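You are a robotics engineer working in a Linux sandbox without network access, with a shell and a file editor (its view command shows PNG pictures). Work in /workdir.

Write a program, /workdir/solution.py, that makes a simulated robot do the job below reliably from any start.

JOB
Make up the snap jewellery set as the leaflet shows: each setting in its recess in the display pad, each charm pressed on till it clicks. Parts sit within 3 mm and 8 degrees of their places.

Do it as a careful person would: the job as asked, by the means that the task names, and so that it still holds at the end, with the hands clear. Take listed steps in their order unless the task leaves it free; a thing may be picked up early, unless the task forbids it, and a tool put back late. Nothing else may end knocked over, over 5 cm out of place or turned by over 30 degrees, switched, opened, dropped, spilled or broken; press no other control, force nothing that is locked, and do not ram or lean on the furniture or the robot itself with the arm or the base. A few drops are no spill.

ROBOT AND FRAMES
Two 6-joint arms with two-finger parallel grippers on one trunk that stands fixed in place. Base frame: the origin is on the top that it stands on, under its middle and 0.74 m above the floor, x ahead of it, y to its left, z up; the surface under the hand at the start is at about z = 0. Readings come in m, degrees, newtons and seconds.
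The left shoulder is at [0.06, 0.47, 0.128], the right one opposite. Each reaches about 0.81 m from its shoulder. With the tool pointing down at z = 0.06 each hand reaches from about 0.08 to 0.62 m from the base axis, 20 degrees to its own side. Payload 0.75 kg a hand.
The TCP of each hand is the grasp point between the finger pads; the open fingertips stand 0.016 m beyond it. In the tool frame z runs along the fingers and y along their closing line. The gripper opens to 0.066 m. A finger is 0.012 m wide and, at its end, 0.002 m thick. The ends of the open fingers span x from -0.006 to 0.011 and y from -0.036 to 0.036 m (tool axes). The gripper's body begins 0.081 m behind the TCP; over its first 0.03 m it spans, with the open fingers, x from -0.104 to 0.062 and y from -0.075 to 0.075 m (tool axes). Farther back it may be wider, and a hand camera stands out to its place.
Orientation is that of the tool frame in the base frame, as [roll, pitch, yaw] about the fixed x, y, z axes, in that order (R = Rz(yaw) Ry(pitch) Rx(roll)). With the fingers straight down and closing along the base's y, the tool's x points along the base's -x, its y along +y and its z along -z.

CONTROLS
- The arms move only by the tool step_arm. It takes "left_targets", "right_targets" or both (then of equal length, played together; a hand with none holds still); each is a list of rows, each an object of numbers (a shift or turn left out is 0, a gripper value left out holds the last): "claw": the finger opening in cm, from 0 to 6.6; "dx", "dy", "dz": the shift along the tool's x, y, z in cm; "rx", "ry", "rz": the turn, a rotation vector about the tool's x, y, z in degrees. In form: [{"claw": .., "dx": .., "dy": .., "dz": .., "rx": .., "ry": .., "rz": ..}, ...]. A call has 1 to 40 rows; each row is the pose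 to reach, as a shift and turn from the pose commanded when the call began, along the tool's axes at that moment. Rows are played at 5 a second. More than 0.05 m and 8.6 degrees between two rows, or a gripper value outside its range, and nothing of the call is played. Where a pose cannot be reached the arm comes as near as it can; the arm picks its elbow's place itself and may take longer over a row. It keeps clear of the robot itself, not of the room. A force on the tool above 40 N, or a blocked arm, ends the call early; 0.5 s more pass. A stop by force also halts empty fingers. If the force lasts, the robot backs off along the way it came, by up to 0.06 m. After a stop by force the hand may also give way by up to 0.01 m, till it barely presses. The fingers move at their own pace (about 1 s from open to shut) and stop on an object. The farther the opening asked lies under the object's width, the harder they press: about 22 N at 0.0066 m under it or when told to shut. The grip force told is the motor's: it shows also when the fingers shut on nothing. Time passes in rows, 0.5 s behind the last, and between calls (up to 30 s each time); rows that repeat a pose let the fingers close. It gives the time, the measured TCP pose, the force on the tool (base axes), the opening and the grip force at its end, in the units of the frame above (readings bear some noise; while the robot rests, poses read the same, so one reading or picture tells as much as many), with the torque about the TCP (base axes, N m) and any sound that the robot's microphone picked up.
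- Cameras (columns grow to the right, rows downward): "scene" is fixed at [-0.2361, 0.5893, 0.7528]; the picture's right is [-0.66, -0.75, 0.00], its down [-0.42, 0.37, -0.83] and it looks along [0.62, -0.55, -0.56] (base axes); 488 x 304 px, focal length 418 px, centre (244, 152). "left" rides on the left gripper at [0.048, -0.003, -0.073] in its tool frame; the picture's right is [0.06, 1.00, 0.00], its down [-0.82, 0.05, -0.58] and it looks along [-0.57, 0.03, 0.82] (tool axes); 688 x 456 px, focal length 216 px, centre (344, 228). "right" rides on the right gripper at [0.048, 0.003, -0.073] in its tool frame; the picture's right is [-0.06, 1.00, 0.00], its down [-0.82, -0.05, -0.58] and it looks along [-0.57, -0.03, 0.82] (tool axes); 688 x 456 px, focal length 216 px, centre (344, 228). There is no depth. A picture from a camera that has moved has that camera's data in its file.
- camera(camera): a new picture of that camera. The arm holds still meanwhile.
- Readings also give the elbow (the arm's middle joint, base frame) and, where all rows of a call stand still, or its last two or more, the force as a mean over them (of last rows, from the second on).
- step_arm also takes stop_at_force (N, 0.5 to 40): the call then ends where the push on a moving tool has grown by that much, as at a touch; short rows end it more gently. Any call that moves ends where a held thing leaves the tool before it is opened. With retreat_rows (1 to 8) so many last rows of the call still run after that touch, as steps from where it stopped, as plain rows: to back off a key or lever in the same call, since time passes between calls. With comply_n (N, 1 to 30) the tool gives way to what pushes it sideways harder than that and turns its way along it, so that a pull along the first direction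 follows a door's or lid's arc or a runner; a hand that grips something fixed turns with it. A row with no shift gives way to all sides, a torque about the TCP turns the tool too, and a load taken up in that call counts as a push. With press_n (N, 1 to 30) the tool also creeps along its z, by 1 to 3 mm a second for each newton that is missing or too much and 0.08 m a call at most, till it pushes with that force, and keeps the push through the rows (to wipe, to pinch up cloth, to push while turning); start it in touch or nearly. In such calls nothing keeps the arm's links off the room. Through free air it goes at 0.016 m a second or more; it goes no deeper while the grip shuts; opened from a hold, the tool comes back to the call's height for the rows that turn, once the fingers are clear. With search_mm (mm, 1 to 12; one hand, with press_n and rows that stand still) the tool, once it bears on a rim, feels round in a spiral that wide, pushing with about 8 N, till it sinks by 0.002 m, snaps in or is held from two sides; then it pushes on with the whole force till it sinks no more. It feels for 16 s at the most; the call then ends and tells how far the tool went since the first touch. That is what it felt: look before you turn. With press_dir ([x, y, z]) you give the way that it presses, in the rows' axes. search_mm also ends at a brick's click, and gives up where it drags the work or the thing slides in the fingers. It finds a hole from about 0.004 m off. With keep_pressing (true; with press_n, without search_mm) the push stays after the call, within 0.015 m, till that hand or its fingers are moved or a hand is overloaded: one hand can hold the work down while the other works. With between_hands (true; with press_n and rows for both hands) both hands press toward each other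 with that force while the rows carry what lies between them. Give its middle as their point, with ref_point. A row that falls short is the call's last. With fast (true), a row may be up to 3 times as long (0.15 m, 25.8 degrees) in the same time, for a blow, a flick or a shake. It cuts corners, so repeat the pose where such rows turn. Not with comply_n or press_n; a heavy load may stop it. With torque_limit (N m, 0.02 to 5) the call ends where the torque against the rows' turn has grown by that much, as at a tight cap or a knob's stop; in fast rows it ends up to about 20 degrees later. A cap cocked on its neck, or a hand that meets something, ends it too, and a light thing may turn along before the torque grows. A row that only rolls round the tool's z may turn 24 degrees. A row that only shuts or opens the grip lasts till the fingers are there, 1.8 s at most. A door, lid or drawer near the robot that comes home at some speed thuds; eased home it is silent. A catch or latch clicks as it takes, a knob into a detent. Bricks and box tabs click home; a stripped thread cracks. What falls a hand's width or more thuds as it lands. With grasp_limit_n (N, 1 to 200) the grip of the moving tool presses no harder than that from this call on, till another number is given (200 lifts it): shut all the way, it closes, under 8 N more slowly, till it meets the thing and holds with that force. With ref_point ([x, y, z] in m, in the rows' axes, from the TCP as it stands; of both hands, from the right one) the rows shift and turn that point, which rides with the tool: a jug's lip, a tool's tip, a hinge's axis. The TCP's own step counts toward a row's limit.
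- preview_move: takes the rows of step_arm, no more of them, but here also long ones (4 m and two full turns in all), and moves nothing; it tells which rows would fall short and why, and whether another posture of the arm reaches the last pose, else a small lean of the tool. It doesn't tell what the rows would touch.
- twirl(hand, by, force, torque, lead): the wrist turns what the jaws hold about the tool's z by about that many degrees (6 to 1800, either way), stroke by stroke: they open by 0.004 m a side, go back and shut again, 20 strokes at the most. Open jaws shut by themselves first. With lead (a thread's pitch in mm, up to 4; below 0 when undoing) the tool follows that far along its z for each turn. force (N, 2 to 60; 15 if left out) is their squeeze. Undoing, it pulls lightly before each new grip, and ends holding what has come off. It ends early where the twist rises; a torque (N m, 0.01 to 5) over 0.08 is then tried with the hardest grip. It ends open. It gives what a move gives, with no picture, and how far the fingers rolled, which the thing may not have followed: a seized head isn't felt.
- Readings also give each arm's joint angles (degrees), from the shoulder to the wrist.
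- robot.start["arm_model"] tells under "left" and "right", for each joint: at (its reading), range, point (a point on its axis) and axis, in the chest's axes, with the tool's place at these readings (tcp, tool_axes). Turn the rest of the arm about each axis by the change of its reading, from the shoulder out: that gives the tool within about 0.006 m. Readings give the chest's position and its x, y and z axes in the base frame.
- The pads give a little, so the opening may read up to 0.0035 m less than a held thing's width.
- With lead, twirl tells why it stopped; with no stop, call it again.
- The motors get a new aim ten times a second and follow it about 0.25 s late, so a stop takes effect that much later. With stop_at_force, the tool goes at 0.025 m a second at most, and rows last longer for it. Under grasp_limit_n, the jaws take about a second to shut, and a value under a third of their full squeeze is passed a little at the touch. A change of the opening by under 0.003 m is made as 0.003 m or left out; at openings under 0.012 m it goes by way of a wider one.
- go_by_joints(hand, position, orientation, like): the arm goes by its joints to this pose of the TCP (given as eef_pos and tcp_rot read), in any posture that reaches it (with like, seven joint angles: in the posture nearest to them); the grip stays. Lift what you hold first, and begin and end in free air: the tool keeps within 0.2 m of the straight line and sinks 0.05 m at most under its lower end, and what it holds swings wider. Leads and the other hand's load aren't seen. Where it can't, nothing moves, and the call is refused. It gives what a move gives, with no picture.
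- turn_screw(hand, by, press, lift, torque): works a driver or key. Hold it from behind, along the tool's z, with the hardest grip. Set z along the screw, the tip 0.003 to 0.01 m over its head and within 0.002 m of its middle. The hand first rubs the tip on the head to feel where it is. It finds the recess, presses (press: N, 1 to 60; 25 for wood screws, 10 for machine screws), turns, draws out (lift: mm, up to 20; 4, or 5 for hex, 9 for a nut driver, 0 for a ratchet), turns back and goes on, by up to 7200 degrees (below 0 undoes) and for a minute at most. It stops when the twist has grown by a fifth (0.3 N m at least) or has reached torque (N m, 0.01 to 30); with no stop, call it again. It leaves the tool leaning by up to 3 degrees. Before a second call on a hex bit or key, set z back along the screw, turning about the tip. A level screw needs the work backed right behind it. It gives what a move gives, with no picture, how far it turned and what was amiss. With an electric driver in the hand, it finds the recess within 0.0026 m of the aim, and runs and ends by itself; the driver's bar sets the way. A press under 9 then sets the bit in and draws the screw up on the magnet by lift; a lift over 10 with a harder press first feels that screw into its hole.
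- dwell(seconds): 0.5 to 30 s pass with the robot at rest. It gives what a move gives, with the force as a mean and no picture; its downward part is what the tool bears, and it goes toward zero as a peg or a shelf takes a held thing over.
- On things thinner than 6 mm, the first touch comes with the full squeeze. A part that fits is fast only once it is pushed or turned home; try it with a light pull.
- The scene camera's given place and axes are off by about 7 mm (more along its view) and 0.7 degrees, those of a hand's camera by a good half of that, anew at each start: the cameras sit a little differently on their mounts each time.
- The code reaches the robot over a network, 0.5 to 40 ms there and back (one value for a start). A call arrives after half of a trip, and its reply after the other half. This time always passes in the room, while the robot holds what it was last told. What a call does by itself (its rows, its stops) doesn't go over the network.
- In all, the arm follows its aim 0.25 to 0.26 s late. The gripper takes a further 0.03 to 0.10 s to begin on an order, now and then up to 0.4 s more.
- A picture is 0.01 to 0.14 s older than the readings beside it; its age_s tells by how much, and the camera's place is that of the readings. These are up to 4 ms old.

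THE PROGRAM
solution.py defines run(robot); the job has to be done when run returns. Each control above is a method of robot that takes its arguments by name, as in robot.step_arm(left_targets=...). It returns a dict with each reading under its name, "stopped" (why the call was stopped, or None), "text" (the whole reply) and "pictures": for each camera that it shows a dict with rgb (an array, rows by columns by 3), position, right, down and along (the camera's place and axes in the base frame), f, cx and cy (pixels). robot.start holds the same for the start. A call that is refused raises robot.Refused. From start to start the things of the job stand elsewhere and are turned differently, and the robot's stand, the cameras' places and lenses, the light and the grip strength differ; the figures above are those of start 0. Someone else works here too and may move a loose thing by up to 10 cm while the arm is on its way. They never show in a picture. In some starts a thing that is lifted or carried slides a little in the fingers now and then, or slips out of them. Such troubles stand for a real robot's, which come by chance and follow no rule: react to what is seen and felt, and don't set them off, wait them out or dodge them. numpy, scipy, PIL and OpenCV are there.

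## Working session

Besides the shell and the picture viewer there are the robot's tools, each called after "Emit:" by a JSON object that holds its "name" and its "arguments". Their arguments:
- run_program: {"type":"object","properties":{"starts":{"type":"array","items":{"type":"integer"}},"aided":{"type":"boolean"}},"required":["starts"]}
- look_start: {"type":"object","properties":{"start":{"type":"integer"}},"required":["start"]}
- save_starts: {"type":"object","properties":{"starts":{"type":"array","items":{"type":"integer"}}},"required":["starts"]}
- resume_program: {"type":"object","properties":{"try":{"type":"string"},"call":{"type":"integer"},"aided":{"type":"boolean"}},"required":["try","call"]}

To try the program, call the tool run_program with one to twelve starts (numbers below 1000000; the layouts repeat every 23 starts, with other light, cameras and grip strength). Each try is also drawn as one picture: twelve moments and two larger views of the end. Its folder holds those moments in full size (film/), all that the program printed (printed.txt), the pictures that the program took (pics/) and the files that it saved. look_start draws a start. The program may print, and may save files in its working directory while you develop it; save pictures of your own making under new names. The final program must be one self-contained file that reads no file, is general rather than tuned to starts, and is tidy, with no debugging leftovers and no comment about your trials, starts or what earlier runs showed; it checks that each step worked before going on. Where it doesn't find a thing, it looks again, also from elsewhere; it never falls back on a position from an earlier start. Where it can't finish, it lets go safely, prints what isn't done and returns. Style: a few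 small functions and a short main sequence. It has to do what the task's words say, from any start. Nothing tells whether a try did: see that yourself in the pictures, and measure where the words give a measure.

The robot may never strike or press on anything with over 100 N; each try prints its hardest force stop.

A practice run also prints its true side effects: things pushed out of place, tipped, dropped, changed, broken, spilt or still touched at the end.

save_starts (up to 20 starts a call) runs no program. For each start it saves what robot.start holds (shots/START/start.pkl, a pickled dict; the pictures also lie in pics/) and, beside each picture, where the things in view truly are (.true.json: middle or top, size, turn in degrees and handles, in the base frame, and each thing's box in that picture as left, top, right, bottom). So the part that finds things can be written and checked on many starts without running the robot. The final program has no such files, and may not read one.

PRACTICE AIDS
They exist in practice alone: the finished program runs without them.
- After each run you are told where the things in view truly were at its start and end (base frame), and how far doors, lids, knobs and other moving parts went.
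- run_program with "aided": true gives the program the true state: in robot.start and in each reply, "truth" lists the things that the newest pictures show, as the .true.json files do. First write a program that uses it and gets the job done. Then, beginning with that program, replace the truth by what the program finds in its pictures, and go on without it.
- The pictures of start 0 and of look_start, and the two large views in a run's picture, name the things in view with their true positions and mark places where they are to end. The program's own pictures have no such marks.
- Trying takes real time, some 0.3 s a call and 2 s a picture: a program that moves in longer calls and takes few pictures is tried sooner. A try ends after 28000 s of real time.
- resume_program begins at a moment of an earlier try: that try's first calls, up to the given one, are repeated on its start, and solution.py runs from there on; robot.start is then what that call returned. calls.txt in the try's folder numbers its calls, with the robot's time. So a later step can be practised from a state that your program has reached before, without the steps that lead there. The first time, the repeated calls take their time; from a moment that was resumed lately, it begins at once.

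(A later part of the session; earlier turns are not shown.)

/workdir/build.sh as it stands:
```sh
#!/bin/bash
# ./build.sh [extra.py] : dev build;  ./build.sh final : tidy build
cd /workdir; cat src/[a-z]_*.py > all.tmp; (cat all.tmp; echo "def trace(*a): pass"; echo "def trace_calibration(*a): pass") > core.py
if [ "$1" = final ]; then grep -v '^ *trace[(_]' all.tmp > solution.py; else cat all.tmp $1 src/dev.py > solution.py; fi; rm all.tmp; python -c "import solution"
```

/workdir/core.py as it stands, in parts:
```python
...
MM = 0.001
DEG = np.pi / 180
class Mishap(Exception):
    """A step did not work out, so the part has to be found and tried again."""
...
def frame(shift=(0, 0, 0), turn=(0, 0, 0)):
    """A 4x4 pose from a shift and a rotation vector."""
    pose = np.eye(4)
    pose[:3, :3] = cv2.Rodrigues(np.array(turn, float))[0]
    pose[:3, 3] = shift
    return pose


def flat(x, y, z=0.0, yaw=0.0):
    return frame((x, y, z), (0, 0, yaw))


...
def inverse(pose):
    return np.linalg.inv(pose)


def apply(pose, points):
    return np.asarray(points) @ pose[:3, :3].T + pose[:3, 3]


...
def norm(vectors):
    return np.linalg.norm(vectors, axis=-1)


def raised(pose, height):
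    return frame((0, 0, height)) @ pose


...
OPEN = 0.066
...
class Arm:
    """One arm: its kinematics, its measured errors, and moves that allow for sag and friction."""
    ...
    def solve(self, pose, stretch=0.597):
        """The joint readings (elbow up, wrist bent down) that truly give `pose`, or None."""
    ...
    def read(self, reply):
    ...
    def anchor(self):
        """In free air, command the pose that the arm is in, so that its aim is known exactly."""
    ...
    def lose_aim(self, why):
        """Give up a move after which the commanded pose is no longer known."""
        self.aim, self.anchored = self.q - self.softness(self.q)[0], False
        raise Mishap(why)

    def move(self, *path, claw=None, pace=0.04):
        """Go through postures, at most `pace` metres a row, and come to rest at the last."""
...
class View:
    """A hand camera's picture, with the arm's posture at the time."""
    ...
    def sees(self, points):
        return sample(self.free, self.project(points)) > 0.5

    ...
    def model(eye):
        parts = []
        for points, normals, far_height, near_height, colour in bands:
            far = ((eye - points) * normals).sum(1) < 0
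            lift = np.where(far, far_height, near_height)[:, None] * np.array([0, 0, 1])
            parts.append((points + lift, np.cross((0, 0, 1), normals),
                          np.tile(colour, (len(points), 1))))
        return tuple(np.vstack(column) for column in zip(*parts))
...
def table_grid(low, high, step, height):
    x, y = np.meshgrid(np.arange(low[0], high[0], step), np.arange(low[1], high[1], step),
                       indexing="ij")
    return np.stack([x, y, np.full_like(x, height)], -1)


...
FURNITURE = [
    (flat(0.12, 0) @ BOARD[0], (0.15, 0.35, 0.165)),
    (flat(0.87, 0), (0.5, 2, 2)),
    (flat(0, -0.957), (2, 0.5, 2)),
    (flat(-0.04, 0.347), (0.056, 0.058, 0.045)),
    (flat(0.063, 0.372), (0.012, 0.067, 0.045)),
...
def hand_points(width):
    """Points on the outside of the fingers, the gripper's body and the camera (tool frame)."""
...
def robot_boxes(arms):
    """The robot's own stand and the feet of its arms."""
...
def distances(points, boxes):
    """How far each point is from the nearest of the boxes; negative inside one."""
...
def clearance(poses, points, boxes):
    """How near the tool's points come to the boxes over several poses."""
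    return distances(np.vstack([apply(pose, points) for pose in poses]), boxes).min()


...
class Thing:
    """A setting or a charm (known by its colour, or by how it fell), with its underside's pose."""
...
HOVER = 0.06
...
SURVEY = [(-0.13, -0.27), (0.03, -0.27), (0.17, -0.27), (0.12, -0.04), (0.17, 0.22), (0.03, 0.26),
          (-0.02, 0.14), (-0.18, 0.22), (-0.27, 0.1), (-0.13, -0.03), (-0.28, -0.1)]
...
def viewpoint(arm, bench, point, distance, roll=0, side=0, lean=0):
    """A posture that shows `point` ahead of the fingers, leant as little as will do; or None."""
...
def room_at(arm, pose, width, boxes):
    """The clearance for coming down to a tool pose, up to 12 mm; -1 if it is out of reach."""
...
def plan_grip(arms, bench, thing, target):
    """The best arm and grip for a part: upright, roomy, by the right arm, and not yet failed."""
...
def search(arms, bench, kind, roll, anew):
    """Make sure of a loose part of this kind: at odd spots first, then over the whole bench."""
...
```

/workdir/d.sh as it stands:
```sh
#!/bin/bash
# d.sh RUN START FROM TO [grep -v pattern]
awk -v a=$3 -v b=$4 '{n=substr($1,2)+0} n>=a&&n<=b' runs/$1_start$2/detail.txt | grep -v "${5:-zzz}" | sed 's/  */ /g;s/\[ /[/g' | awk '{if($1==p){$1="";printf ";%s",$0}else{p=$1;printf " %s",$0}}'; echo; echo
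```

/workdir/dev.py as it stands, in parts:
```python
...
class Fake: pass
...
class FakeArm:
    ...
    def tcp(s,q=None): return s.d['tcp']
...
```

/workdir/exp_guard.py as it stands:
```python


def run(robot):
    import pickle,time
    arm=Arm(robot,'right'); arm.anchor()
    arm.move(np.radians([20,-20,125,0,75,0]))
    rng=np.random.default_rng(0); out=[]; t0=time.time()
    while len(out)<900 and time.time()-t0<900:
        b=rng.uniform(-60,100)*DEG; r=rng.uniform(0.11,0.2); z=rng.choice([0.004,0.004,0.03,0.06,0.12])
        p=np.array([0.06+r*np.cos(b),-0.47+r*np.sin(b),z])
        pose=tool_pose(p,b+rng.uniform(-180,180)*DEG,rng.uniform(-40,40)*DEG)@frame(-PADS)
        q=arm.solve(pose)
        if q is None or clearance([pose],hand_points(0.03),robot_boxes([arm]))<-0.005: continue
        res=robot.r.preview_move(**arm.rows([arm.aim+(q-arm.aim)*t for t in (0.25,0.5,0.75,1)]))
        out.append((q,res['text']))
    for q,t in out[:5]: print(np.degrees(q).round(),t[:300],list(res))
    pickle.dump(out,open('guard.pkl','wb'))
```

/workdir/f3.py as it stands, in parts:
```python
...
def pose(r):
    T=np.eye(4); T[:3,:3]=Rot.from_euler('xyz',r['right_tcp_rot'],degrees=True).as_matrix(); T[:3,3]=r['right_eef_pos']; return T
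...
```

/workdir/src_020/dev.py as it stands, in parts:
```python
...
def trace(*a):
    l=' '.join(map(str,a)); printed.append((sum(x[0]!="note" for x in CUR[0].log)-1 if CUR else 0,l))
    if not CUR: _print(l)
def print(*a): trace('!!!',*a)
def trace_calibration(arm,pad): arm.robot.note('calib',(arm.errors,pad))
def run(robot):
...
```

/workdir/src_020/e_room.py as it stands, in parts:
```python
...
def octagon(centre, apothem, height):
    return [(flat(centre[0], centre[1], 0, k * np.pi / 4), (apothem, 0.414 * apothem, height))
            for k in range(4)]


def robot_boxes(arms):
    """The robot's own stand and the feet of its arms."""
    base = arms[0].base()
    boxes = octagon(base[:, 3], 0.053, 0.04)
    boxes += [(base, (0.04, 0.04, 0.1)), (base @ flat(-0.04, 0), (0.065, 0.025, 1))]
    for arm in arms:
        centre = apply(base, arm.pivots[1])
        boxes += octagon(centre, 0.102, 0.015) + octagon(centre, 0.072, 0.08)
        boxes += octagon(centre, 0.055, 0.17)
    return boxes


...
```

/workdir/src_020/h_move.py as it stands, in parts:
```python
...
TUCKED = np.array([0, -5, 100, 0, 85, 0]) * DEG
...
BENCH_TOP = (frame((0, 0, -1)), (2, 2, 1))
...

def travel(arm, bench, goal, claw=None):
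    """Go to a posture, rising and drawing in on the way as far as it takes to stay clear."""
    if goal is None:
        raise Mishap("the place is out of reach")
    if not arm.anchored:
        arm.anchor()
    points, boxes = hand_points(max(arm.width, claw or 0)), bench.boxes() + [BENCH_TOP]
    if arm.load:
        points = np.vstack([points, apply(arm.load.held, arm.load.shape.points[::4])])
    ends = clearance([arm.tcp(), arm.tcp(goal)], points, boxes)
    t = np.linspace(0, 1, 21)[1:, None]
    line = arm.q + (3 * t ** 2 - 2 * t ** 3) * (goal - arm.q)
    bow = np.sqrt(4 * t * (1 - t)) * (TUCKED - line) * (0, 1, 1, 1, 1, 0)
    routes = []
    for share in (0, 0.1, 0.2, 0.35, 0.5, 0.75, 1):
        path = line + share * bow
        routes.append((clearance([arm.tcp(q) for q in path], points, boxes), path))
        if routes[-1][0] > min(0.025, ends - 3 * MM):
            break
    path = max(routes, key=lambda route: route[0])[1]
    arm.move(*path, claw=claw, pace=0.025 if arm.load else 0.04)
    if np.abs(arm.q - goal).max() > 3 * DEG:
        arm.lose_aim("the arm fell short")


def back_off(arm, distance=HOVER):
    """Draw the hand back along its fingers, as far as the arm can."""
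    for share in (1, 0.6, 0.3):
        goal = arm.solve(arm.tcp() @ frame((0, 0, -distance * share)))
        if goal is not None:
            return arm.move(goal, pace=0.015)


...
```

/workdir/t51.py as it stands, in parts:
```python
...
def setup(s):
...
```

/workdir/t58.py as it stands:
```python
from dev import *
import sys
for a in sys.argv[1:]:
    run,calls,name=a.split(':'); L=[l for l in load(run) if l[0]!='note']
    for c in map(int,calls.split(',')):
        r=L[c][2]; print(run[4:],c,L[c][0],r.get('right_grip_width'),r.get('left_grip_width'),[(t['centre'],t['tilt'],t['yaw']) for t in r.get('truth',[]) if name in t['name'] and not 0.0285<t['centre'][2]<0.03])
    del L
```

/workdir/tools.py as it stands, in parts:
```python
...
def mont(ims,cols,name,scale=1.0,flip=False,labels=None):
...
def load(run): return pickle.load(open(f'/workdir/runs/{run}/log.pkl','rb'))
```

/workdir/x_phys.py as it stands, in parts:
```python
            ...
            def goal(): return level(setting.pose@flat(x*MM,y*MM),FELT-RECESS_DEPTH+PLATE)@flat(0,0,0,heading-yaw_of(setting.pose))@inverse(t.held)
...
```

```bash
cd /workdir && cat > t60.py <<'E'
from dev import *
import re
D=pickle.load(open('runs/023_start21/guard.pkl','rb'))
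r=Fake(); r.start=pickle.load(open('shots/21/start.pkl','rb')); A=Arm(r,'right')
Q=np.array([d[0] for d in D]); bad=np.array(['fall short' in d[1] for d in D]); print(len(D),bad.mean())
import collections; print(collections.Counter(re.sub(r'[-\d.]+','',d[1])[:90] for d in D).most_common(5))
T=np.array([A.tcp(q) for q in Q])
from scipy.optimize import minimize
def segd(P,a,b):
    t=np.clip(((P-a)*(b-a)).sum(-1)/((b-a)**2).sum(-1),0,1); return norm(P-a-t[...,None]*(b-a))
def best_thr(f):
    o=np.argsort(f); e=np.cumsum(~bad[o])+(bad.sum()-np.cumsum(bad[o])); i=e.argmin(); return e[i],f[o][i].round(4)
P0=A.pivots[1]
for name,p in dict(cam=(0.048,0,-0.073),cam2=(0.06,0,-0.09),back=(-0.08,0,-0.1),body=(0,0,-0.1),tcp=(0,0,0),w=(0,0,-0.15),w2=(0,0,-0.2)).items():
    X=np.array([apply(t,p) for t in T]); print(name,best_thr(segd(X,P0*(1,1,0),P0)))
print('q2',best_thr(-Q[:,2]))
cl=np.array([clearance([t],hand_points(OPEN),robot_boxes([A])) for t in T]); print('cl',best_thr(cl))
for x in (0.104,):
  H=hand_points(OPEN); d=np.array([segd(apply(t,H),P0*(1,1,0),P0).min() for t in T]); print('axis',best_thr(d))
import matplotlib; matplotlib.use('Agg'); import matplotlib.pyplot as plt
f,a=plt.subplots(1,3,figsize=(15,5))
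for m,c in ((~bad,'g'),(bad,'r')):
    a[0].plot(np.degrees(Q[m,5]),d[m],c+'.'); a[1].plot(np.degrees(Q[m,2]),np.degrees(Q[m,4]),c+'.')
    X=np.array([apply(t,(0,0,-0.1)) for t in T]); a[2].plot(norm((X-P0)[m,:2]),np.degrees(Q[m,5]),c+'.')
plt.tight_layout(); plt.savefig('v/a.png',dpi=80)
E
timeout 300 python t60.py
```

```text
900 0.2877777777777778
[('every row is in reach', 641), ("right hand would fall short: row  (row : the arm would meet the robot's body; short by  m ", 187), ('right hand would fall short: row  (row : joint  at its end ( is at the shoulder); short by', 60), ("right hand would fall short: row ,  (row : the arm would meet the robot's body; short by  ", 11), ('right hand would fall short: row ,  (row : joint  at its end ( is at the shoulder); short ', 1)]
cam (np.int64(247), np.float64(0.133))
cam2 (np.int64(253), np.float64(0.1116))
back (np.int64(223), np.float64(0.1534))
body (np.int64(180), np.float64(0.1726))
tcp (np.int64(229), np.float64(0.1433))
w (np.int64(182), np.float64(0.1901))
w2 (np.int64(205), np.float64(0.2207))
q2 (np.int64(205), np.float64(-2.5928))
cl (np.int64(161), np.float64(0.0215))
axis (np.int64(192), np.float64(0.0981))Traceback (most recent call last):
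  File "/workdir/t60.py", line 20, in <module>
    import matplotlib; matplotlib.use('Agg'); import matplotlib.pyplot as plt
    ^^^^^^^^^^^^^^^^^
ModuleNotFoundError: No module named 'matplotlib'
```

View /workdir/v/a.png

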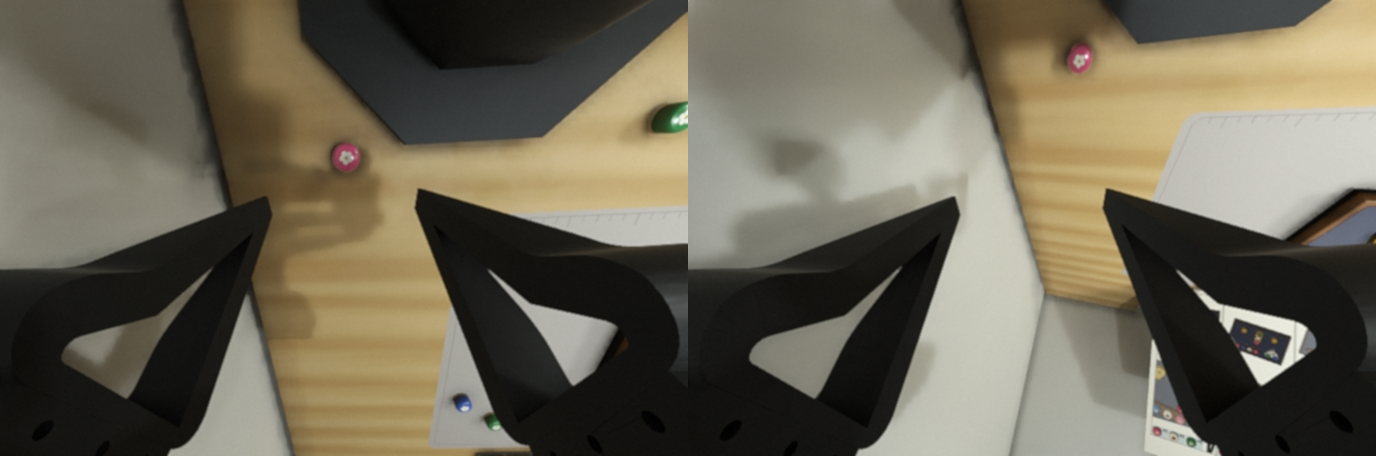

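```bash
cd /workdir && cat > t60.py <<'E'
from dev import *
import re,collections
D=pickle.load(open('runs/023_start21/guard.pkl','rb'))
r=Fake(); r.start=pickle.load(open('shots/21/start.pkl','rb')); A=Arm(r,'right')
J=[d for d in D if 'at its end' in d[1]]
print(collections.Counter(re.search(r'joint (\d)',d[1]).group(1) for d in J)); print([np.degrees(d[0]).round().astype(int).tolist() for d in J[:8]]); print(J[0][1][:300])
D=[d for d in D if 'at its end' not in d[1]]
Q=np.array([d[0] for d in D]); bad=np.array(['fall short' in d[1] for d in D])
T=np.array([A.tcp(q) for q in Q]); P0=A.pivots[1]
def segd(P,a,b):
    t=np.clip(((P-a)*(b-a)).sum(-1)/((b-a)**2).sum(-1),0,1); return norm(P-a-t[...,None]*(b-a))
def best_thr(f):
    o=np.argsort(f); e=np.cumsum(~bad[o])+(bad.sum()-np.cumsum(bad[o])); i=e.argmin(); return int(e[i]),float(f[o][i].round(4))
H=hand_points(OPEN); print(len(D),bad.sum())
cl=np.array([clearance([t],H,robot_boxes([A])) for t in T]); print('cl',best_thr(cl))
for lo in np.arange(-0.02,0.06,0.005): m=(cl>=lo)&(cl<lo+0.005); print(round(lo,3),m.sum(),bad[m].sum(),end=' | ')
# greedy: (hand point, base point) pairs that explain refusals with no false alarm
hp=np.array([(x,y,z) for x in np.arange(-0.12,0.1,0.02) for y in (-0.08,-0.04,0,0.04,0.08) for z in np.arange(-0.2,0.03,0.02)])
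W=np.einsum('nij,kj->nki',T[:,:3,:3],hp)+T[:,None,:3,3]; W2=np.einsum('nij,kj->nki',T[:,:3,:3],hp*(1,-1,1))+T[:,None,:3,3]
left=bad.copy(); print()
for it in range(7):
    best=(0,)
    for top in (0.001,0.03,0.06,0.1,0.14,0.2):
        a,b=P0*(1,1,0),np.r_[P0[:2],top]; d=np.minimum(segd(W,a,b),segd(W2,a,b))
        thr=np.sort(d[~bad],0)[1]; n=((d<thr)&left[:,None]).sum(0); k=n.argmax()
        if n[k]>best[0]: best=(n[k],hp[k].round(2),top,thr[k].round(4),d[:,k]<thr[k])
    print(best[:4]); left&=~best[4]
print(left.sum())
E
timeout 300 python t60.py
```

```text
Counter({'6': 61})
[[69, -4, 122, 18, 96, -154], [-57, -35, 151, 6, 57, 138], [-28, -23, 136, -7, 96, 168], [85, -15, 151, 5, 50, -150], [-27, -2, 142, -24, 73, 155], [91, -10, 146, 7, 53, -151], [-48, -52, 149, 5, 62, 165], [70, -22, 133, 6, 92, -165]]
right hand would fall short: row 4 (row 4: joint 6 at its end (1 is at the shoulder); short by 0.009 m and 35.0 degrees; another posture of the arm reaches the last pose)
839 198
cl (111, 0.021)
-0.02 0 0 | -0.015 4 4 | -0.01 16 12 | -0.005 33 22 | 0.0 26 14 | 0.005 40 28 | 0.01 47 34 | 0.015 70 46 | 0.02 45 17 | 0.025 49 13 | 0.03 58 6 | 0.035 58 1 | 0.04 57 1 | 0.045 68 0 | 0.05 45 0 | 0.055 51 0 | 
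(np.int64(134), array([ 0.  , -0.04, -0.02]), 0.03, np.float64(0.129))
(np.int64(13), array([-0.02, -0.04, -0.06]), 0.06, np.float64(0.133))
(np.int64(10), array([ 0.02, -0.04, -0.06]), 0.06, np.float64(0.1306))
(np.int64(5), array([ 0.  , -0.08,  0.02]), 0.03, np.float64(0.0808))
(np.int64(4), array([-0.04, -0.08, -0.02]), 0.001, np.float64(0.1))
(np.int64(4), array([-0.02,  0.  ,  0.02]), 0.03, np.float64(0.1191))
(np.int64(4), array([ 0.06, -0.04, -0.02]), 0.06, np.float64(0.0821))
24
```

```bash
cd /workdir && sed -i 's/for t in (0.25,0.5,0.75,1)\]))/for t in np.linspace(0.1,1,10)],0.03))/; s/arm.move(np.radians(\[20,-20,125,0,75,0\]))/arm.move(np.radians([20,-20,125,0,75,0]),claw=0.03)/; s/out\[:5\]/out[:0]/' exp_guard.py && ./build.sh exp_guard.py && grep -n "0.03" exp_guard.py
```

```text
6:    arm.move(np.radians([20,-20,125,0,75,0]),claw=0.03)
9:        b=rng.uniform(-60,100)*DEG; r=rng.uniform(0.11,0.2); z=rng.choice([0.004,0.004,0.03,0.06,0.12])
13:        if q is None or clearance([pose],hand_points(0.03),robot_boxes([arm]))<-0.005: continue
14:        res=robot.r.preview_move(**arm.rows([arm.aim+(q-arm.aim)*t for t in np.linspace(0.1,1,10)],0.03))
```

Emit:
{"name": "run_program", "arguments": {"starts": [21], "aided": true}}

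```text
start 21: the program ran to its end; ended at 51 s after 902 calls; force stops 0; side effects: none; picture: runs/024_start21/film.png
truly, at the start (base frame, m): hair slide middle [0.495, 0.055, 0.006], turned -87.0 degrees; long pendant middle [0.398, 0.065, 0.006], turned -95.0 degrees; heart brooch middle [0.401, -0.007, 0.006], turned 68.0 degrees; drop earring middle [0.308, 0.061, 0.006], turned 136.0 degrees; drop earring middle [0.277, -0.006, 0.006], turned 87.0 degrees; pink snap charm middle [0.236, -0.31, 0.006], turned -23.0 degrees; white snap charm middle [0.495, -0.151, 0.006], turned -56.0 degrees; blue snap charm middle [0.305, -0.414, 0.006], turned 43.0 degrees; green snap charm middle [0.155, -0.346, 0.006], turned 115.0 degrees; white snap charm middle [0.237, -0.13, 0.006], turned 96.0 degrees; blue snap charm middle [0.433, -0.436, 0.006], turned -155.0 degrees; green snap charm middle [0.469, -0.395, 0.006], turned 19.0 degrees; white snap charm middle [0.128, -0.301, 0.006], turned -95.0 degrees; yellow snap charm middle [0.258, -0.204, 0.006], turned -69.0 degrees; yellow snap charm middle [0.182, -0.283, 0.006], turned 18.0 degrees; moulding base plate middle [0.375, 0.374, 0.033], turned -90.0 degrees
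truly, at the end (base frame, m): hair slide middle [0.495, 0.055, 0.006], turned -87.0 degrees; long pendant middle [0.398, 0.065, 0.006], turned -95.0 degrees; heart brooch middle [0.401, -0.007, 0.006], turned 68.0 degrees; drop earring middle [0.308, 0.061, 0.006], turned 136.0 degrees; drop earring middle [0.277, -0.006, 0.006], turned 87.0 degrees; pink snap charm middle [0.236, -0.31, 0.006], turned -23.0 degrees; white snap charm middle [0.495, -0.151, 0.006], turned -56.0 degrees; blue snap charm middle [0.305, -0.414, 0.006], turned 43.0 degrees; green snap charm middle [0.155, -0.346, 0.006], turned 115.0 degrees; white snap charm middle [0.237, -0.13, 0.006], turned 96.0 degrees; green snap charm middle [0.469, -0.395, 0.006], turned 19.0 degrees; white snap charm middle [0.128, -0.301, 0.006], turned -95.0 degrees; yellow snap charm middle [0.258, -0.204, 0.006], turned -69.0 degrees; yellow snap charm middle [0.182, -0.283, 0.006], turned 18.0 degrees; moulding base plate middle [0.375, 0.374, 0.033], turned -90.0 degrees; display pad middle [0.375, -0.188, 0.009], turned -90.0 degrees
real 378 cpu 15 calls 3
```

```bash
cd /workdir && ls runs | tail -3 && sed 's/023_start21/024_start21/; s/^print(collections.Counter(re.search.*$/print(len(J))/; s/H=hand_points(OPEN)/H=hand_points(0.03)/' t60.py > t61.py && timeout 300 python t61.py; python - <<'E'
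import pickle
a,b=(pickle.load(open(f'/workdir/runs/{r}_start21/guard.pkl','rb')) for r in ('023','024'))
import collections
print(collections.Counter((('body' in x[1]),('body' in y[1])) for x,y in zip(a,b) if 'its end' not in x[1]))
E
```

```text
022_start33
023_start21
024_start21
67
833 113
cl (87, 0.0168)
-0.02 0 0 | -0.015 0 0 | -0.01 0 0 | -0.005 24 18 | 0.0 19 10 | 0.005 29 15 | 0.01 26 16 | 0.015 38 18 | 0.02 76 22 | 0.025 55 6 | 0.03 63 7 | 0.035 58 1 | 0.04 59 0 | 0.045 63 0 | 0.05 58 0 | 0.055 50 0 | 
(np.int64(54), array([ 0.  , -0.04,  0.02]), 0.03, np.float64(0.099))
(np.int64(18), array([ 0.02, -0.04, -0.04]), 0.03, np.float64(0.1211))
(np.int64(15), array([-0.02, -0.04, -0.  ]), 0.03, np.float64(0.1059))
(np.int64(5), array([-0.02, -0.08, -0.14]), 0.001, np.float64(0.184))
(np.int64(5), array([ 0.04, -0.04,  0.02]), 0.06, np.float64(0.0752))
(np.int64(3), array([-0.1 , -0.08,  0.02]), 0.03, np.float64(0.0325))
(np.int64(2), array([-0.08, -0.04,  0.02]), 0.001, np.float64(0.0681))
11
Counter({(False, False): 641, (True, True): 113, (True, False): 85})
```

```bash
cd /workdir && cat > t62.py <<'E'
from dev import *
r=Fake(); r.start=pickle.load(open('shots/21/start.pkl','rb')); A=Arm(r,'right'); P0=A.pivots[1]*(1,1,0)
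T=[];bad=[];Wd=[]
for run,w in (('023',OPEN),('024',0.03)):
    for q,t in pickle.load(open(f'runs/{run}_start21/guard.pkl','rb')):
        if 'its end' not in t: T.append(A.tcp(q)); bad.append('body' in t); Wd.append(w)
T=np.array(T);bad=np.array(bad);Wd=np.array(Wd)
def best_thr(f):
    o=np.argsort(f); e=np.cumsum(~bad[o])+(bad.sum()-np.cumsum(bad[o])); i=e.argmin(); return int(e[i]),float(f[o][i].round(4)),float(np.sort(f[bad])[-4].round(4))
X=np.array([apply(t,hand_points(w)) for t,w in zip(T,Wd)])-P0
res=[]
def cyl(X,R,h): b=np.stack([norm(X[...,:2])-R,X[...,2]-h],-1); return norm(np.maximum(b,0))+np.minimum(b.max(-1),0)
def box(X,a,b_,h,x0=0): b=np.stack([abs(X[...,0]-x0)-a,abs(X[...,1])-b_,X[...,2]-h],-1); return norm(np.maximum(b,0))+np.minimum(b.max(-1),0)
for h in np.arange(0,0.1,0.01):
    for R in np.arange(0.04,0.13,0.01):
        res.append((best_thr(cyl(X,R,h).min(1)),'cyl',R,h))
        res.append((best_thr(box(X,R,R,h).min(1)),'box',R,h))
res.sort(); print(bad.sum()); [print(x) for x in res[:6]]
ang=np.degrees(np.arctan2(*(T[:,:2,3]-P0[:2]).T[::-1])); d=norm(X[...,:2]); low=np.where(X[...,2]<0.06,d,1).min(1)
for a in range(-60,100,15):
    m=(ang>=a)&(ang<a+15); print(a,np.sort(low[m&bad])[-4:].round(3),np.sort(low[m&~bad])[:4].round(3))
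E
timeout 500 python t62.py
```

```text
311
((64, -0.0063, 0.0057), 'cyl', np.float64(0.12000000000000002), np.float64(0.09))
((64, 0.0037, 0.0157), 'cyl', np.float64(0.11000000000000001), np.float64(0.08))
((65, 0.0135, 0.0257), 'cyl', np.float64(0.1), np.float64(0.07))
((67, -0.0058, 0.0057), 'cyl', np.float64(0.12000000000000002), np.float64(0.08))
((68, 0.0042, 0.0157), 'cyl', np.float64(0.11000000000000001), np.float64(0.07))
((68, 0.0244, 0.0357), 'cyl', np.float64(0.09000000000000001), np.float64(0.06))
-60 [0.125 0.131 0.132 0.135] [0.107 0.108 0.109 0.112]
-45 [0.123 0.125 0.125 0.144] [0.116 0.116 0.12  0.122]
-30 [0.132 0.134 0.137 0.144] [0.119 0.119 0.122 0.126]
-15 [0.126 0.129 0.132 0.132] [0.117 0.118 0.119 0.119]
0 [0.115 0.117 0.121 0.127] [0.109 0.113 0.114 0.115]
15 [0.114 0.116 0.119 0.12 ] [0.1   0.107 0.11  0.113]
30 [0.11  0.113 0.12  0.124] [0.107 0.11  0.116 0.117]
45 [0.113 0.116 0.121 0.126] [0.114 0.116 0.119 0.12 ]
60 [0.113 0.113 0.113 0.12 ] [0.102 0.102 0.102 0.102]
75 [0.112 0.115 0.116 0.117] [0.116 0.117 0.117 0.121]
90 [0.113 0.114 0.117 0.118] [0.115 0.117 0.117 0.118]
```

```bash
cd /workdir && cat > t63.py <<'E'
exec(open('t62.py').read().split('res=[]')[0])
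from scipy.optimize import minimize
from scipy.special import expit
def run(model,x0,name):
    loss=lambda x: np.logaddexp(0,np.where(bad,1,-1)*model(x)/0.002).sum()
    r=minimize(loss,x0,method='Powell',options=dict(maxfev=2500)); f=model(r.x); print(name,r.x.round(4),best_thr(f),flush=True); return f
def cyl(X,R,h): b=np.stack([norm(X[...,:2])-R,X[...,2]-h],-1); return norm(np.maximum(b,0))+np.minimum(b.max(-1),0)
Xf=X[:,(hand_points(0.03)[:,2]>-0.06)]
f=run(lambda x: cyl(Xf-(x[0],x[1],0),x[2],x[3]).min(1)-x[4],[0,-0.01,0.1,0.06,0.015],'cyl')
def sph(x):
    p=np.stack([np.stack([np.full(len(T),x[0]),s*(Wd/2+x[1]),np.full(len(T),x[2])],-1) for s in (-1,1)],1)
    W=np.einsum('nij,nkj->nki',T[:,:3,:3],p)+T[:,None,:3,3]-P0
    return cyl(W-(x[3],x[4],0),x[5],x[6]).min(1)-x[7]
f=run(sph,[0,0.01,-0.02,0,-0.01,0.09,0.04,0.03],'sph')
miss=bad&(f>0.002); print([(np.round(t[:3,3]-P0,3).tolist(),w,round(float(v),3)) for t,w,v in zip(T[miss],Wd[miss],f[miss])][:14])
E
timeout 560 python t63.py
```

```text
cyl [ 0.0018 -0.0033  0.1     0.0716  0.013 ] (65, -0.0001, 0.0175)
sph [-0.0038 -0.004  -0.0362  0.001  -0.0025  0.0467  0.0591  0.0999] (67, 0.0007, 0.0088)
[([0.015, 0.134, 0.076], np.float64(0.066), 0.005), ([0.14, -0.065, 0.047], np.float64(0.066), 0.013), ([0.14, 0.034, 0.076], np.float64(0.066), 0.004), ([0.044, 0.119, 0.076], np.float64(0.066), 0.003), ([0.12, -0.075, 0.044], np.float64(0.066), 0.003), ([0.127, 0.07, 0.043], np.float64(0.066), 0.005), ([0.15, -0.017, 0.021], np.float64(0.066), 0.003), ([0.131, -0.071, 0.076], np.float64(0.066), 0.005), ([0.127, 0.043, 0.074], np.float64(0.066), 0.002), ([0.177, -0.065, 0.017], np.float64(0.066), 0.008), ([0.009, 0.143, 0.019], np.float64(0.03), 0.003), ([-0.032, 0.148, 0.019], np.float64(0.03), 0.006), ([0.132, -0.08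, 0.021], np.float64(0.03), 0.005), ([0.165, -0.038, 0.019], np.float64(0.03), 0.008)]
```

```bash
cd /workdir && ./d.sh 022 17 125 141 "land\|found\|leaflet"; ./d.sh 022 20 190 206 "land\|found\|leaflet"; ./d.sh 022 21 108 126 "land\|found\|leaflet"; ./d.sh 022 21 284 302 "land\|found\|leaflet"; python t58.py 022_start17:141:heart 022_start20:206:earring 022_start21:126:slide 022_start21:302:earring
```

```text
 [125] fit 1.2 1.27 0.87; grip -1.2 [2.4 0.4 -0.8] [128] fit 1.37 1.1 0.88; held [0.3 0.1 -1.8] [0. 0.2 -0. ]; pad 96 0.59 [-0.4 0.8] [130] above [-0.2 -0. -0. ] roll -97 [131] down [-0.2 0.1 3.4] 6.4 [132] wiggled [-0. -0. 1.9] 7.7 [133] wiggled [-0. -0.1 1.9] 5.1 [134] wiggled [-0.1 -0.2 1.8] 6.7 [139] pad 47 0.35 [-0.7 -4.6] [141] pad 107 0.74 [-4.2 -4.5]; fit 1.58 1.1 1.0; seated 0.9 [-0.3 0.5 0.9] 1.3; !!! heart into its recess: it rests on the rim of its recess

 [190] fit 0.94 1.11 0.78; held [1.9 0. -0.2] [-0. -0.7 -0. ]; pad 144 0.8 [0.4 1.6] [197] above [-0.4 -0.2 -0. ] roll 82 [198] down [-0.4 0.6 2.5] 6.2 [199] wiggled [-0.9 0.7 2. ] 5.9 [200] wiggled [-0.5 0.3 2.1] 6.9 [201] wiggled [0.5 0. 1.8] 5.2 [206] pad 132 0.91 [0.1 -0.5]; fit 1.08 1.07 1.0; seated 3.2 [1. -0. 0.8] 1.0; !!! earring into its recess: it rests on the rim of its recess

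 [108] fit 1.33 1.2 0.88; grip -1.3 [-0.9 -0.2 -1.7] [111] fit 1.13 1.26 0.88; held [-0.1 0. -0. ] [0. 0. -0.]; pad 174 0.74 [-0.8 -0.4] [116] above [-0.1 -0.2 0. ] roll -57 [117] down [0.2 -0. 1.5] 6.8 [118] wiggled [1.2 0.2 1.4] 3.8 [120] wiggled [1.5 -0.7 1.2] 8.2 [121] wiggled [1.4 -1.2 1.3] 6.3 [126] pad 206 0.81 [0.4 0.1]; fit 1.13 1.17 1.0; seated 2.2 [0.6 -2. 1.4] 1.6; !!! slide into its recess: it rests on the rim of its recess

 [285] fit 1.17 1.13 0.74; grip -1.7 [-0.3 -0.1 -0.8] [288] fit 1.43 0.92 0.75; held [0.3 0. -0.2] [-0. 1. -0.]; pad 85 0.7 [-1.6 -0.6] [293] above [0.1 -0.3 -0. ] roll -166 [294] down [0.4 0.1 1.7] 5.5 [295] wiggled [1.4 1. 1.3] 6.9 [296] wiggled [0.9 1.2 1.4] 6.3 [297] wiggled [0.1 1.3 1.4] 6.5 [302] pad 212 0.97 [-0. 0.]; fit 1.18 1.22 1.0; seated 1.0 [-0.5 0.5 1.5] 1.7; !!! earring into its recess: it rests on the rim of its recess

start17 141 camera None None [([0.407, -0.12, 0.021], 0, -90.0)]
start20 206 camera None None [([0.182, -0.111, 0.006], 0, -116.0), ([0.337, -0.129, 0.023], 6, -102.0)]
start21 126 camera None None [([0.428, -0.227, 0.022], 1, -90.0)]
start21 302 camera None None [([0.334, -0.252, 0.021], 0, -90.0), ([0.334, -0.128, 0.021], 0, -89.0)]
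```

```bash
cd /workdir && python - <<'E'
p='src/h_move.py'; s=open(p).read()
a=s.index('def travel('); b=s.index('def back_off(')
s=s[:a]+'''def routes(start, goal):
    """Ways between two postures: straight, then ever more drawn in, then by way of TUCKED."""
    t = np.linspace(0, 1, 21)[1:, None]
    line = start + (3 * t ** 2 - 2 * t ** 3) * (goal - start)
    bow = np.sqrt(4 * t * (1 - t)) * (TUCKED - line) * (0, 1, 1, 1, 1, 0)
    for share in (0, 0.1, 0.2, 0.35, 0.5, 0.75, 1):
        yield line + share * bow
    stops = [start, np.r_[TUCKED[:5], start[5]], np.r_[TUCKED[:5], goal[5]], goal]
    yield np.vstack([a + t * (b - a) for a, b in zip(stops, stops[1:])])


def travel(arm, bench, goal, claw=None):
    """Go to a posture by the most direct route that stays clear."""
    if goal is None:
        raise Mishap("the place is out of reach")
    if not arm.anchored:
        arm.anchor()
    points, boxes = hand_points(max(arm.width, claw or 0)), bench.boxes() + [BENCH_TOP]
    if arm.load:
        points = np.vstack([points, apply(arm.load.held, arm.load.shape.points[::4])])
    ends, tried = clearance([arm.tcp(), arm.tcp(goal)], points, boxes), []
    for path in routes(arm.q, goal):
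        tried.append((clearance([arm.tcp(q) for q in path], points, boxes), path))
        if tried[-1][0] > min(0.025, ends - 3 * MM):
            break
    room, path = max(tried, key=lambda route: route[0])
    trace_route(len(tried), len(path), room, ends)
    if room < min(0, ends) - 8 * MM:
        raise Mishap("there is no clear way to go")
    arm.move(*path, claw=claw, pace=0.025 if arm.load else 0.04)
    if np.abs(arm.q - goal).max() > 3 * DEG:
        arm.lose_aim("the arm fell short")


'''+s[b:]
open(p,'w').write(s)
p='src/e_room.py'; s=open(p).read()
s=s.replace('''def robot_boxes(arms):
    """The robot's own stand and the feet of its arms."""''','''def robot_boxes(arms, foot_height=0.015):
    """The robot's own stand and the feet of its arms."""''')
s=s.replace("octagon(centre, 0.102, 0.015)","octagon(centre, 0.102, foot_height)")
open(p,'w').write(s)
p='src/dev.py'; s=open(p).read()
s=s.replace("def trace_calibration","def trace_route(n,m,room,ends):\n    if n==8: trace('   route',m,round(room/MM),round(ends/MM))\ndef trace_calibration")
open(p,'w').write(s)
p='build.sh'; s=open(p).read()
s=s.replace('echo "def trace_calibration(*a): pass"','echo "trace_calibration=trace_route=trace"')
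open(p,'w').write(s)
E
./build.sh; cat > t64.py <<'E'
from dev import *
import re,glob,json
# complete layouts from the first survey of logged runs
LAY={}
for f in sorted(glob.glob('runs/*/detail.txt')):
    s=int(re.search(r'start(\d+)',f).group(1))%23; d={}
    for l in open(f):
        m=re.match(r'\[(\d+)\] +found (\w+) \[ *([-\d.]+) +([-\d.]+)',l)
        if m and int(m.group(1))<70: d.setdefault(m.group(1),[]).append((m.group(2),float(m.group(3)),float(m.group(4))))
    for v in d.values():
        if len(v)==17: LAY[s]=v
print(sorted(LAY)); pickle.dump(LAY,open('layouts.pkl','wb'))
for s,v in sorted(LAY.items()): print(s,[(k[0],x,y,round(np.hypot(x-.06,y+.47),3)) for k,x,y in v if np.hypot(x-.06,y+.47)<0.145 or y<-0.57],end=' | ')
E
python t64.py
```

```text
[0, 1, 2, 3, 4, 5, 6, 7, 8, 9, 10, 11, 12, 13, 14, 15, 16, 17, 18, 19, 20, 21, 22]
0 [('w', 0.096, -0.338, np.float64(0.137))] | 1 [] | 2 [] | 3 [] | 4 [('g', 0.161, -0.424, np.float64(0.111))] | 5 [] | 6 [] | 7 [] | 8 [('p', 0.197, -0.481, np.float64(0.137)), ('p', 0.124, -0.357, np.float64(0.13))] | 9 [('p', 0.2, -0.478, np.float64(0.14)), ('g', 0.259, -0.586, np.float64(0.23))] | 10 [('y', 0.12, -0.341, np.float64(0.142))] | 11 [('p', 0.284, -0.614, np.float64(0.266)), ('y', 0.123, -0.356, np.float64(0.13))] | 12 [('w', 0.079, -0.329, np.float64(0.142))] | 13 [] | 14 [] | 15 [('w', 0.439, -0.571, np.float64(0.392))] | 16 [] | 17 [('w', 0.186, -0.437, np.float64(0.13))] | 18 [] | 19 [('p', 0.332, -0.587, np.float64(0.296))] | 20 [] | 21 [('p', 0.166, -0.556, np.float64(0.136)), ('p', 0.156, -0.396, np.float64(0.121))] | 22 [] | 
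```

```bash
cd /workdir && cat > t65.py <<'E'
from t51 import *
def cyl(X,R,h): b=np.stack([norm(X[...,:2])-R,X[...,2]-h],-1); return norm(np.maximum(b,0))+np.minimum(b.max(-1),0)
for s in (0,4,8,9,10,11,12,13,17,21):
    arms,b=setup(s); P0=arms[0].pivots[1]*(1,1,0)
    if s==21: b.loose+=[Thing('pink',flat(0.168,-0.552)),Thing('pink',flat(0.158,-0.392))]
    for th in b.loose:
        if norm(th.pose[:3,3]-P0)<0.15:
            o=f'{s} {th.pose[:2,3]} '
            for ap,h in ((0.102,0.015),(0.102,0.07),(0.107,0.07),(0.112,0.07)):
                b.furniture[len(FURNITURE):]=robot_boxes(arms)+octagon(P0,ap,h)
                try:
                    p=plan_grip(arms,b,th,None); T=th.pose@p.hold; q=p.arm.solve(T)
                    g=min((cyl(apply(t,hand_points(w))-P0-(0.002,-0.003,0),0.1,0.072).min()-0.013) for t,w in ((T,0.03),(raised(T,0.016),0.03),(T@frame((0,0,-HOVER)),OPEN)))
                    o+=f"| lean {np.arccos(-p.hold[2,2])/DEG:.0f} roll {q[5]/DEG:.0f} q2 {q[2]/DEG:.0f} room {room_at(p.arm,T,0.03,b.boxes(but=[th]))/MM:.0f} guard {g/MM:.0f} "
                except Mishap: o+='| NONE '
            print(o,flush=True)
E
timeout 570 python t65.py
```

```text
0 [ 0.096 -0.333] | lean 14 roll -3 q2 150 room 12 guard 18 | lean 14 roll -3 q2 150 room 12 guard 18 | lean 14 roll -3 q2 150 room 12 guard 18 | lean 14 roll -3 q2 150 room 12 guard 18 
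4 [ 0.1913 -0.4004] | lean 7 roll -5 q2 153 room 12 guard 11 | lean 7 roll -5 q2 153 room 12 guard 11 | lean 7 roll -5 q2 153 room 12 guard 11 | lean 7 roll -5 q2 153 room 12 guard 11 
4 [ 0.176 -0.45 ] | lean 22 roll 4 q2 150 room 9 guard -4 | lean 22 roll 4 q2 150 room 9 guard -4 | lean 22 roll 4 q2 150 room 4 guard -4 | NONE 
8 [ 0.13  -0.356] | lean 14 roll -4 q2 151 room 12 guard 13 | lean 14 roll -4 q2 151 room 12 guard 13 | lean 14 roll 5 q2 151 room 12 guard 12 | lean 14 roll 5 q2 151 room 10 guard 12 
8 [ 0.207 -0.481] | lean 14 roll -3 q2 149 room 12 guard 19 | lean 14 roll -3 q2 149 room 12 guard 19 | lean 14 roll -3 q2 149 room 12 guard 19 | lean 14 roll -3 q2 149 room 12 guard 19 
9 [ 0.208 -0.471] | lean 14 roll -2 q2 149 room 12 guard 20 | lean 14 roll -2 q2 149 room 12 guard 20 | lean 14 roll -2 q2 149 room 12 guard 20 | lean 14 roll -2 q2 149 room 12 guard 20 
11 [ 0.124 -0.357] | lean 14 roll 4 q2 152 room 12 guard 8 | lean 14 roll 4 q2 152 room 12 guard 8 | lean 14 roll 4 q2 152 room 10 guard 8 | lean 14 roll 4 q2 152 room 5 guard 8 
12 [ 0.073 -0.337] | lean 14 roll -2 q2 151 room 12 guard 14 | lean 14 roll -2 q2 151 room 12 guard 14 | lean 14 roll -2 q2 151 room 12 guard 14 | lean 14 roll -2 q2 151 room 12 guard 14 
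13 [ 0.16  -0.381] | lean 14 roll 3 q2 151 room 12 guard 12 | lean 14 roll 3 q2 151 room 12 guard 12 | lean 14 roll 3 q2 151 room 12 guard 12 | lean 14 roll -5 q2 151 room 10 guard 12 
17 [ 0.18  -0.446] | lean 22 roll 4 q2 149 room 12 guard 0 | lean 22 roll 4 q2 149 room 12 guard 0 | lean 22 roll 4 q2 149 room 7 guard 0 | lean 22 roll 4 q2 149 room 2 guard 0 
21 [ 0.168 -0.552] | lean 14 roll -22 q2 152 room 12 guard -8 | lean 30 roll -13 q2 144 room 12 guard 5 | lean 30 roll -13 q2 144 room 10 guard 5 | lean 30 roll -13 q2 144 room 5 guard 5 
21 [ 0.158 -0.392] | lean 22 roll -9 q2 149 room 10 guard 2 | lean 22 roll -9 q2 149 room 10 guard 2 | lean 22 roll 4 q2 148 room 8 guard 5 | lean 22 roll -3 q2 148 room 7 guard 7 
```

```bash
cd /workdir && python - <<'E'
p='src/e_room.py'; s=open(p).read()
s=s.replace('''def robot_boxes(arms, foot_height=0.015):
    """The robot's own stand and the feet of its arms."""''','''def robot_boxes(arms):
    """The robot's own stand and the feet of its arms, with the room that it keeps round them."""''')
s=s.replace('''        boxes += octagon(centre, 0.102, foot_height) + octagon(centre, 0.072, 0.08)
        boxes += octagon(centre, 0.055, 0.17)
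''','''        boxes += octagon(centre, 0.104, 0.07) + octagon(centre, 0.055, 0.17)
''')
open(p,'w').write(s)
E
./build.sh; cat > t66.py <<'E'
from t51 import *
import core
def cover(s,roll,SV):
    arms,b=setup(s); A=arms[0]; pic=pickle.load(open(f'shots/{s}/start.pkl','rb'))['pictures']['right']
    grid=table_grid((-0.03,-0.68),(0.68,0.25),0.005,0.012); n=np.zeros(grid.shape[:2]); o=[]
    for x,y in SV:
        q=viewpoint(A,b,apply(b.floor,(x,y,0)),0.22,roll,lean=-8)
        if q is None: o.append(None); continue
        A.q=q; A.width=OPEN; v=View(A,pic); d=v.pose[:3,3]-grid; o.append(round(np.arccos(-v.tcp[2,2])/DEG))
        ok=v.sees(grid)&(d[...,2]/norm(d)>0.6)&(norm(d)<0.45)
        ok&=np.min([distances(grid+t*d,b.furniture) for t in np.linspace(0.02,0.9,14)],0)>0
        n+=ok
    im=np.zeros(n.shape+(3,),np.uint8); im[n==0]=(255,0,0); im[n==1]=(255,200,0); im[n>=2]=(0,160,0); im[distances(grid,b.furniture)<0.008]=60
    print(s,roll,o); return im
if __name__=='__main__':
    SV=eval(sys.argv[1]) if len(sys.argv)>1 else SURVEY
    mont([cover(s,r,SV) for s in (21,8) for r in (0,50,-56)],3,'a',2.2,flip=True)
E
timeout 500 python t66.py
```

```text
21 0 [8, 8, 8, 8, 32, 24, 8, 8, 8, 8, 8]
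21 50 [8, 8, 0, 8, 32, 24, 8, 8, 8, 8, 8]
21 -56 [8, 8, 0, 8, 32, 24, 8, 8, 16, 8, 8]
8 0 [8, 8, 0, 8, 16, 16, 8, 24, 16, 8, 8]
8 50 [0, 8, 8, 8, 16, 8, 8, 0, 8, 8, 8]
8 -56 [8, 8, 8, 8, 16, 8, 8, 32, 8, 8, 8]
```

View /workdir/v/a.png

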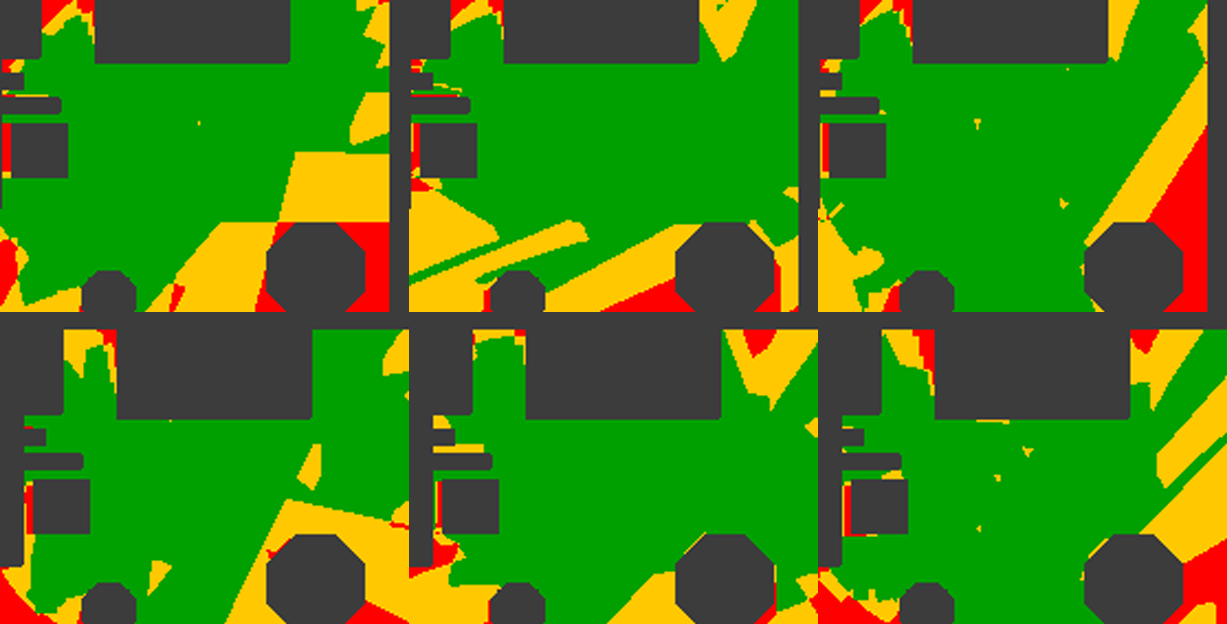

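```bash
cd /workdir && cat > t66b.py <<'E'
from t66 import *
ims=[]
for s in (21,8):
    arms,b=setup(s); P0=arms[0].pivots[1]*(1,1,0)
    extra=[apply(inverse(b.floor),P0+r*np.array([np.cos(a*DEG),np.sin(a*DEG),0]))[:2] for r,a in ((0.11,-20),(0.11,40),(0.11,90))]
    ims+=[cover(s,r,SURVEY[1:]+extra+SURVEY[:1]) for r in (0,50,-56)]
mont(ims,3,'a',1.6,flip=True)
E
timeout 500 python t66b.py
```

```text
21 0 [8, 8, 8, 32, 24, 8, 8, 8, 8, 8, 8, 8, 16, 8]
21 50 [8, 0, 8, 32, 24, 8, 8, 8, 8, 8, None, 8, 16, 8]
21 -56 [8, 0, 8, 32, 24, 8, 8, 16, 8, 8, 8, 16, 16, 8]
8 0 [8, 0, 8, 16, 16, 8, 24, 16, 8, 8, 8, 8, 16, 8]
8 50 [8, 8, 8, 16, 8, 8, 0, 8, 8, 8, 8, 8, 16, 0]
8 -56 [8, 8, 8, 16, 8, 8, 32, 8, 8, 8, 8, 16, 16, 8]
```

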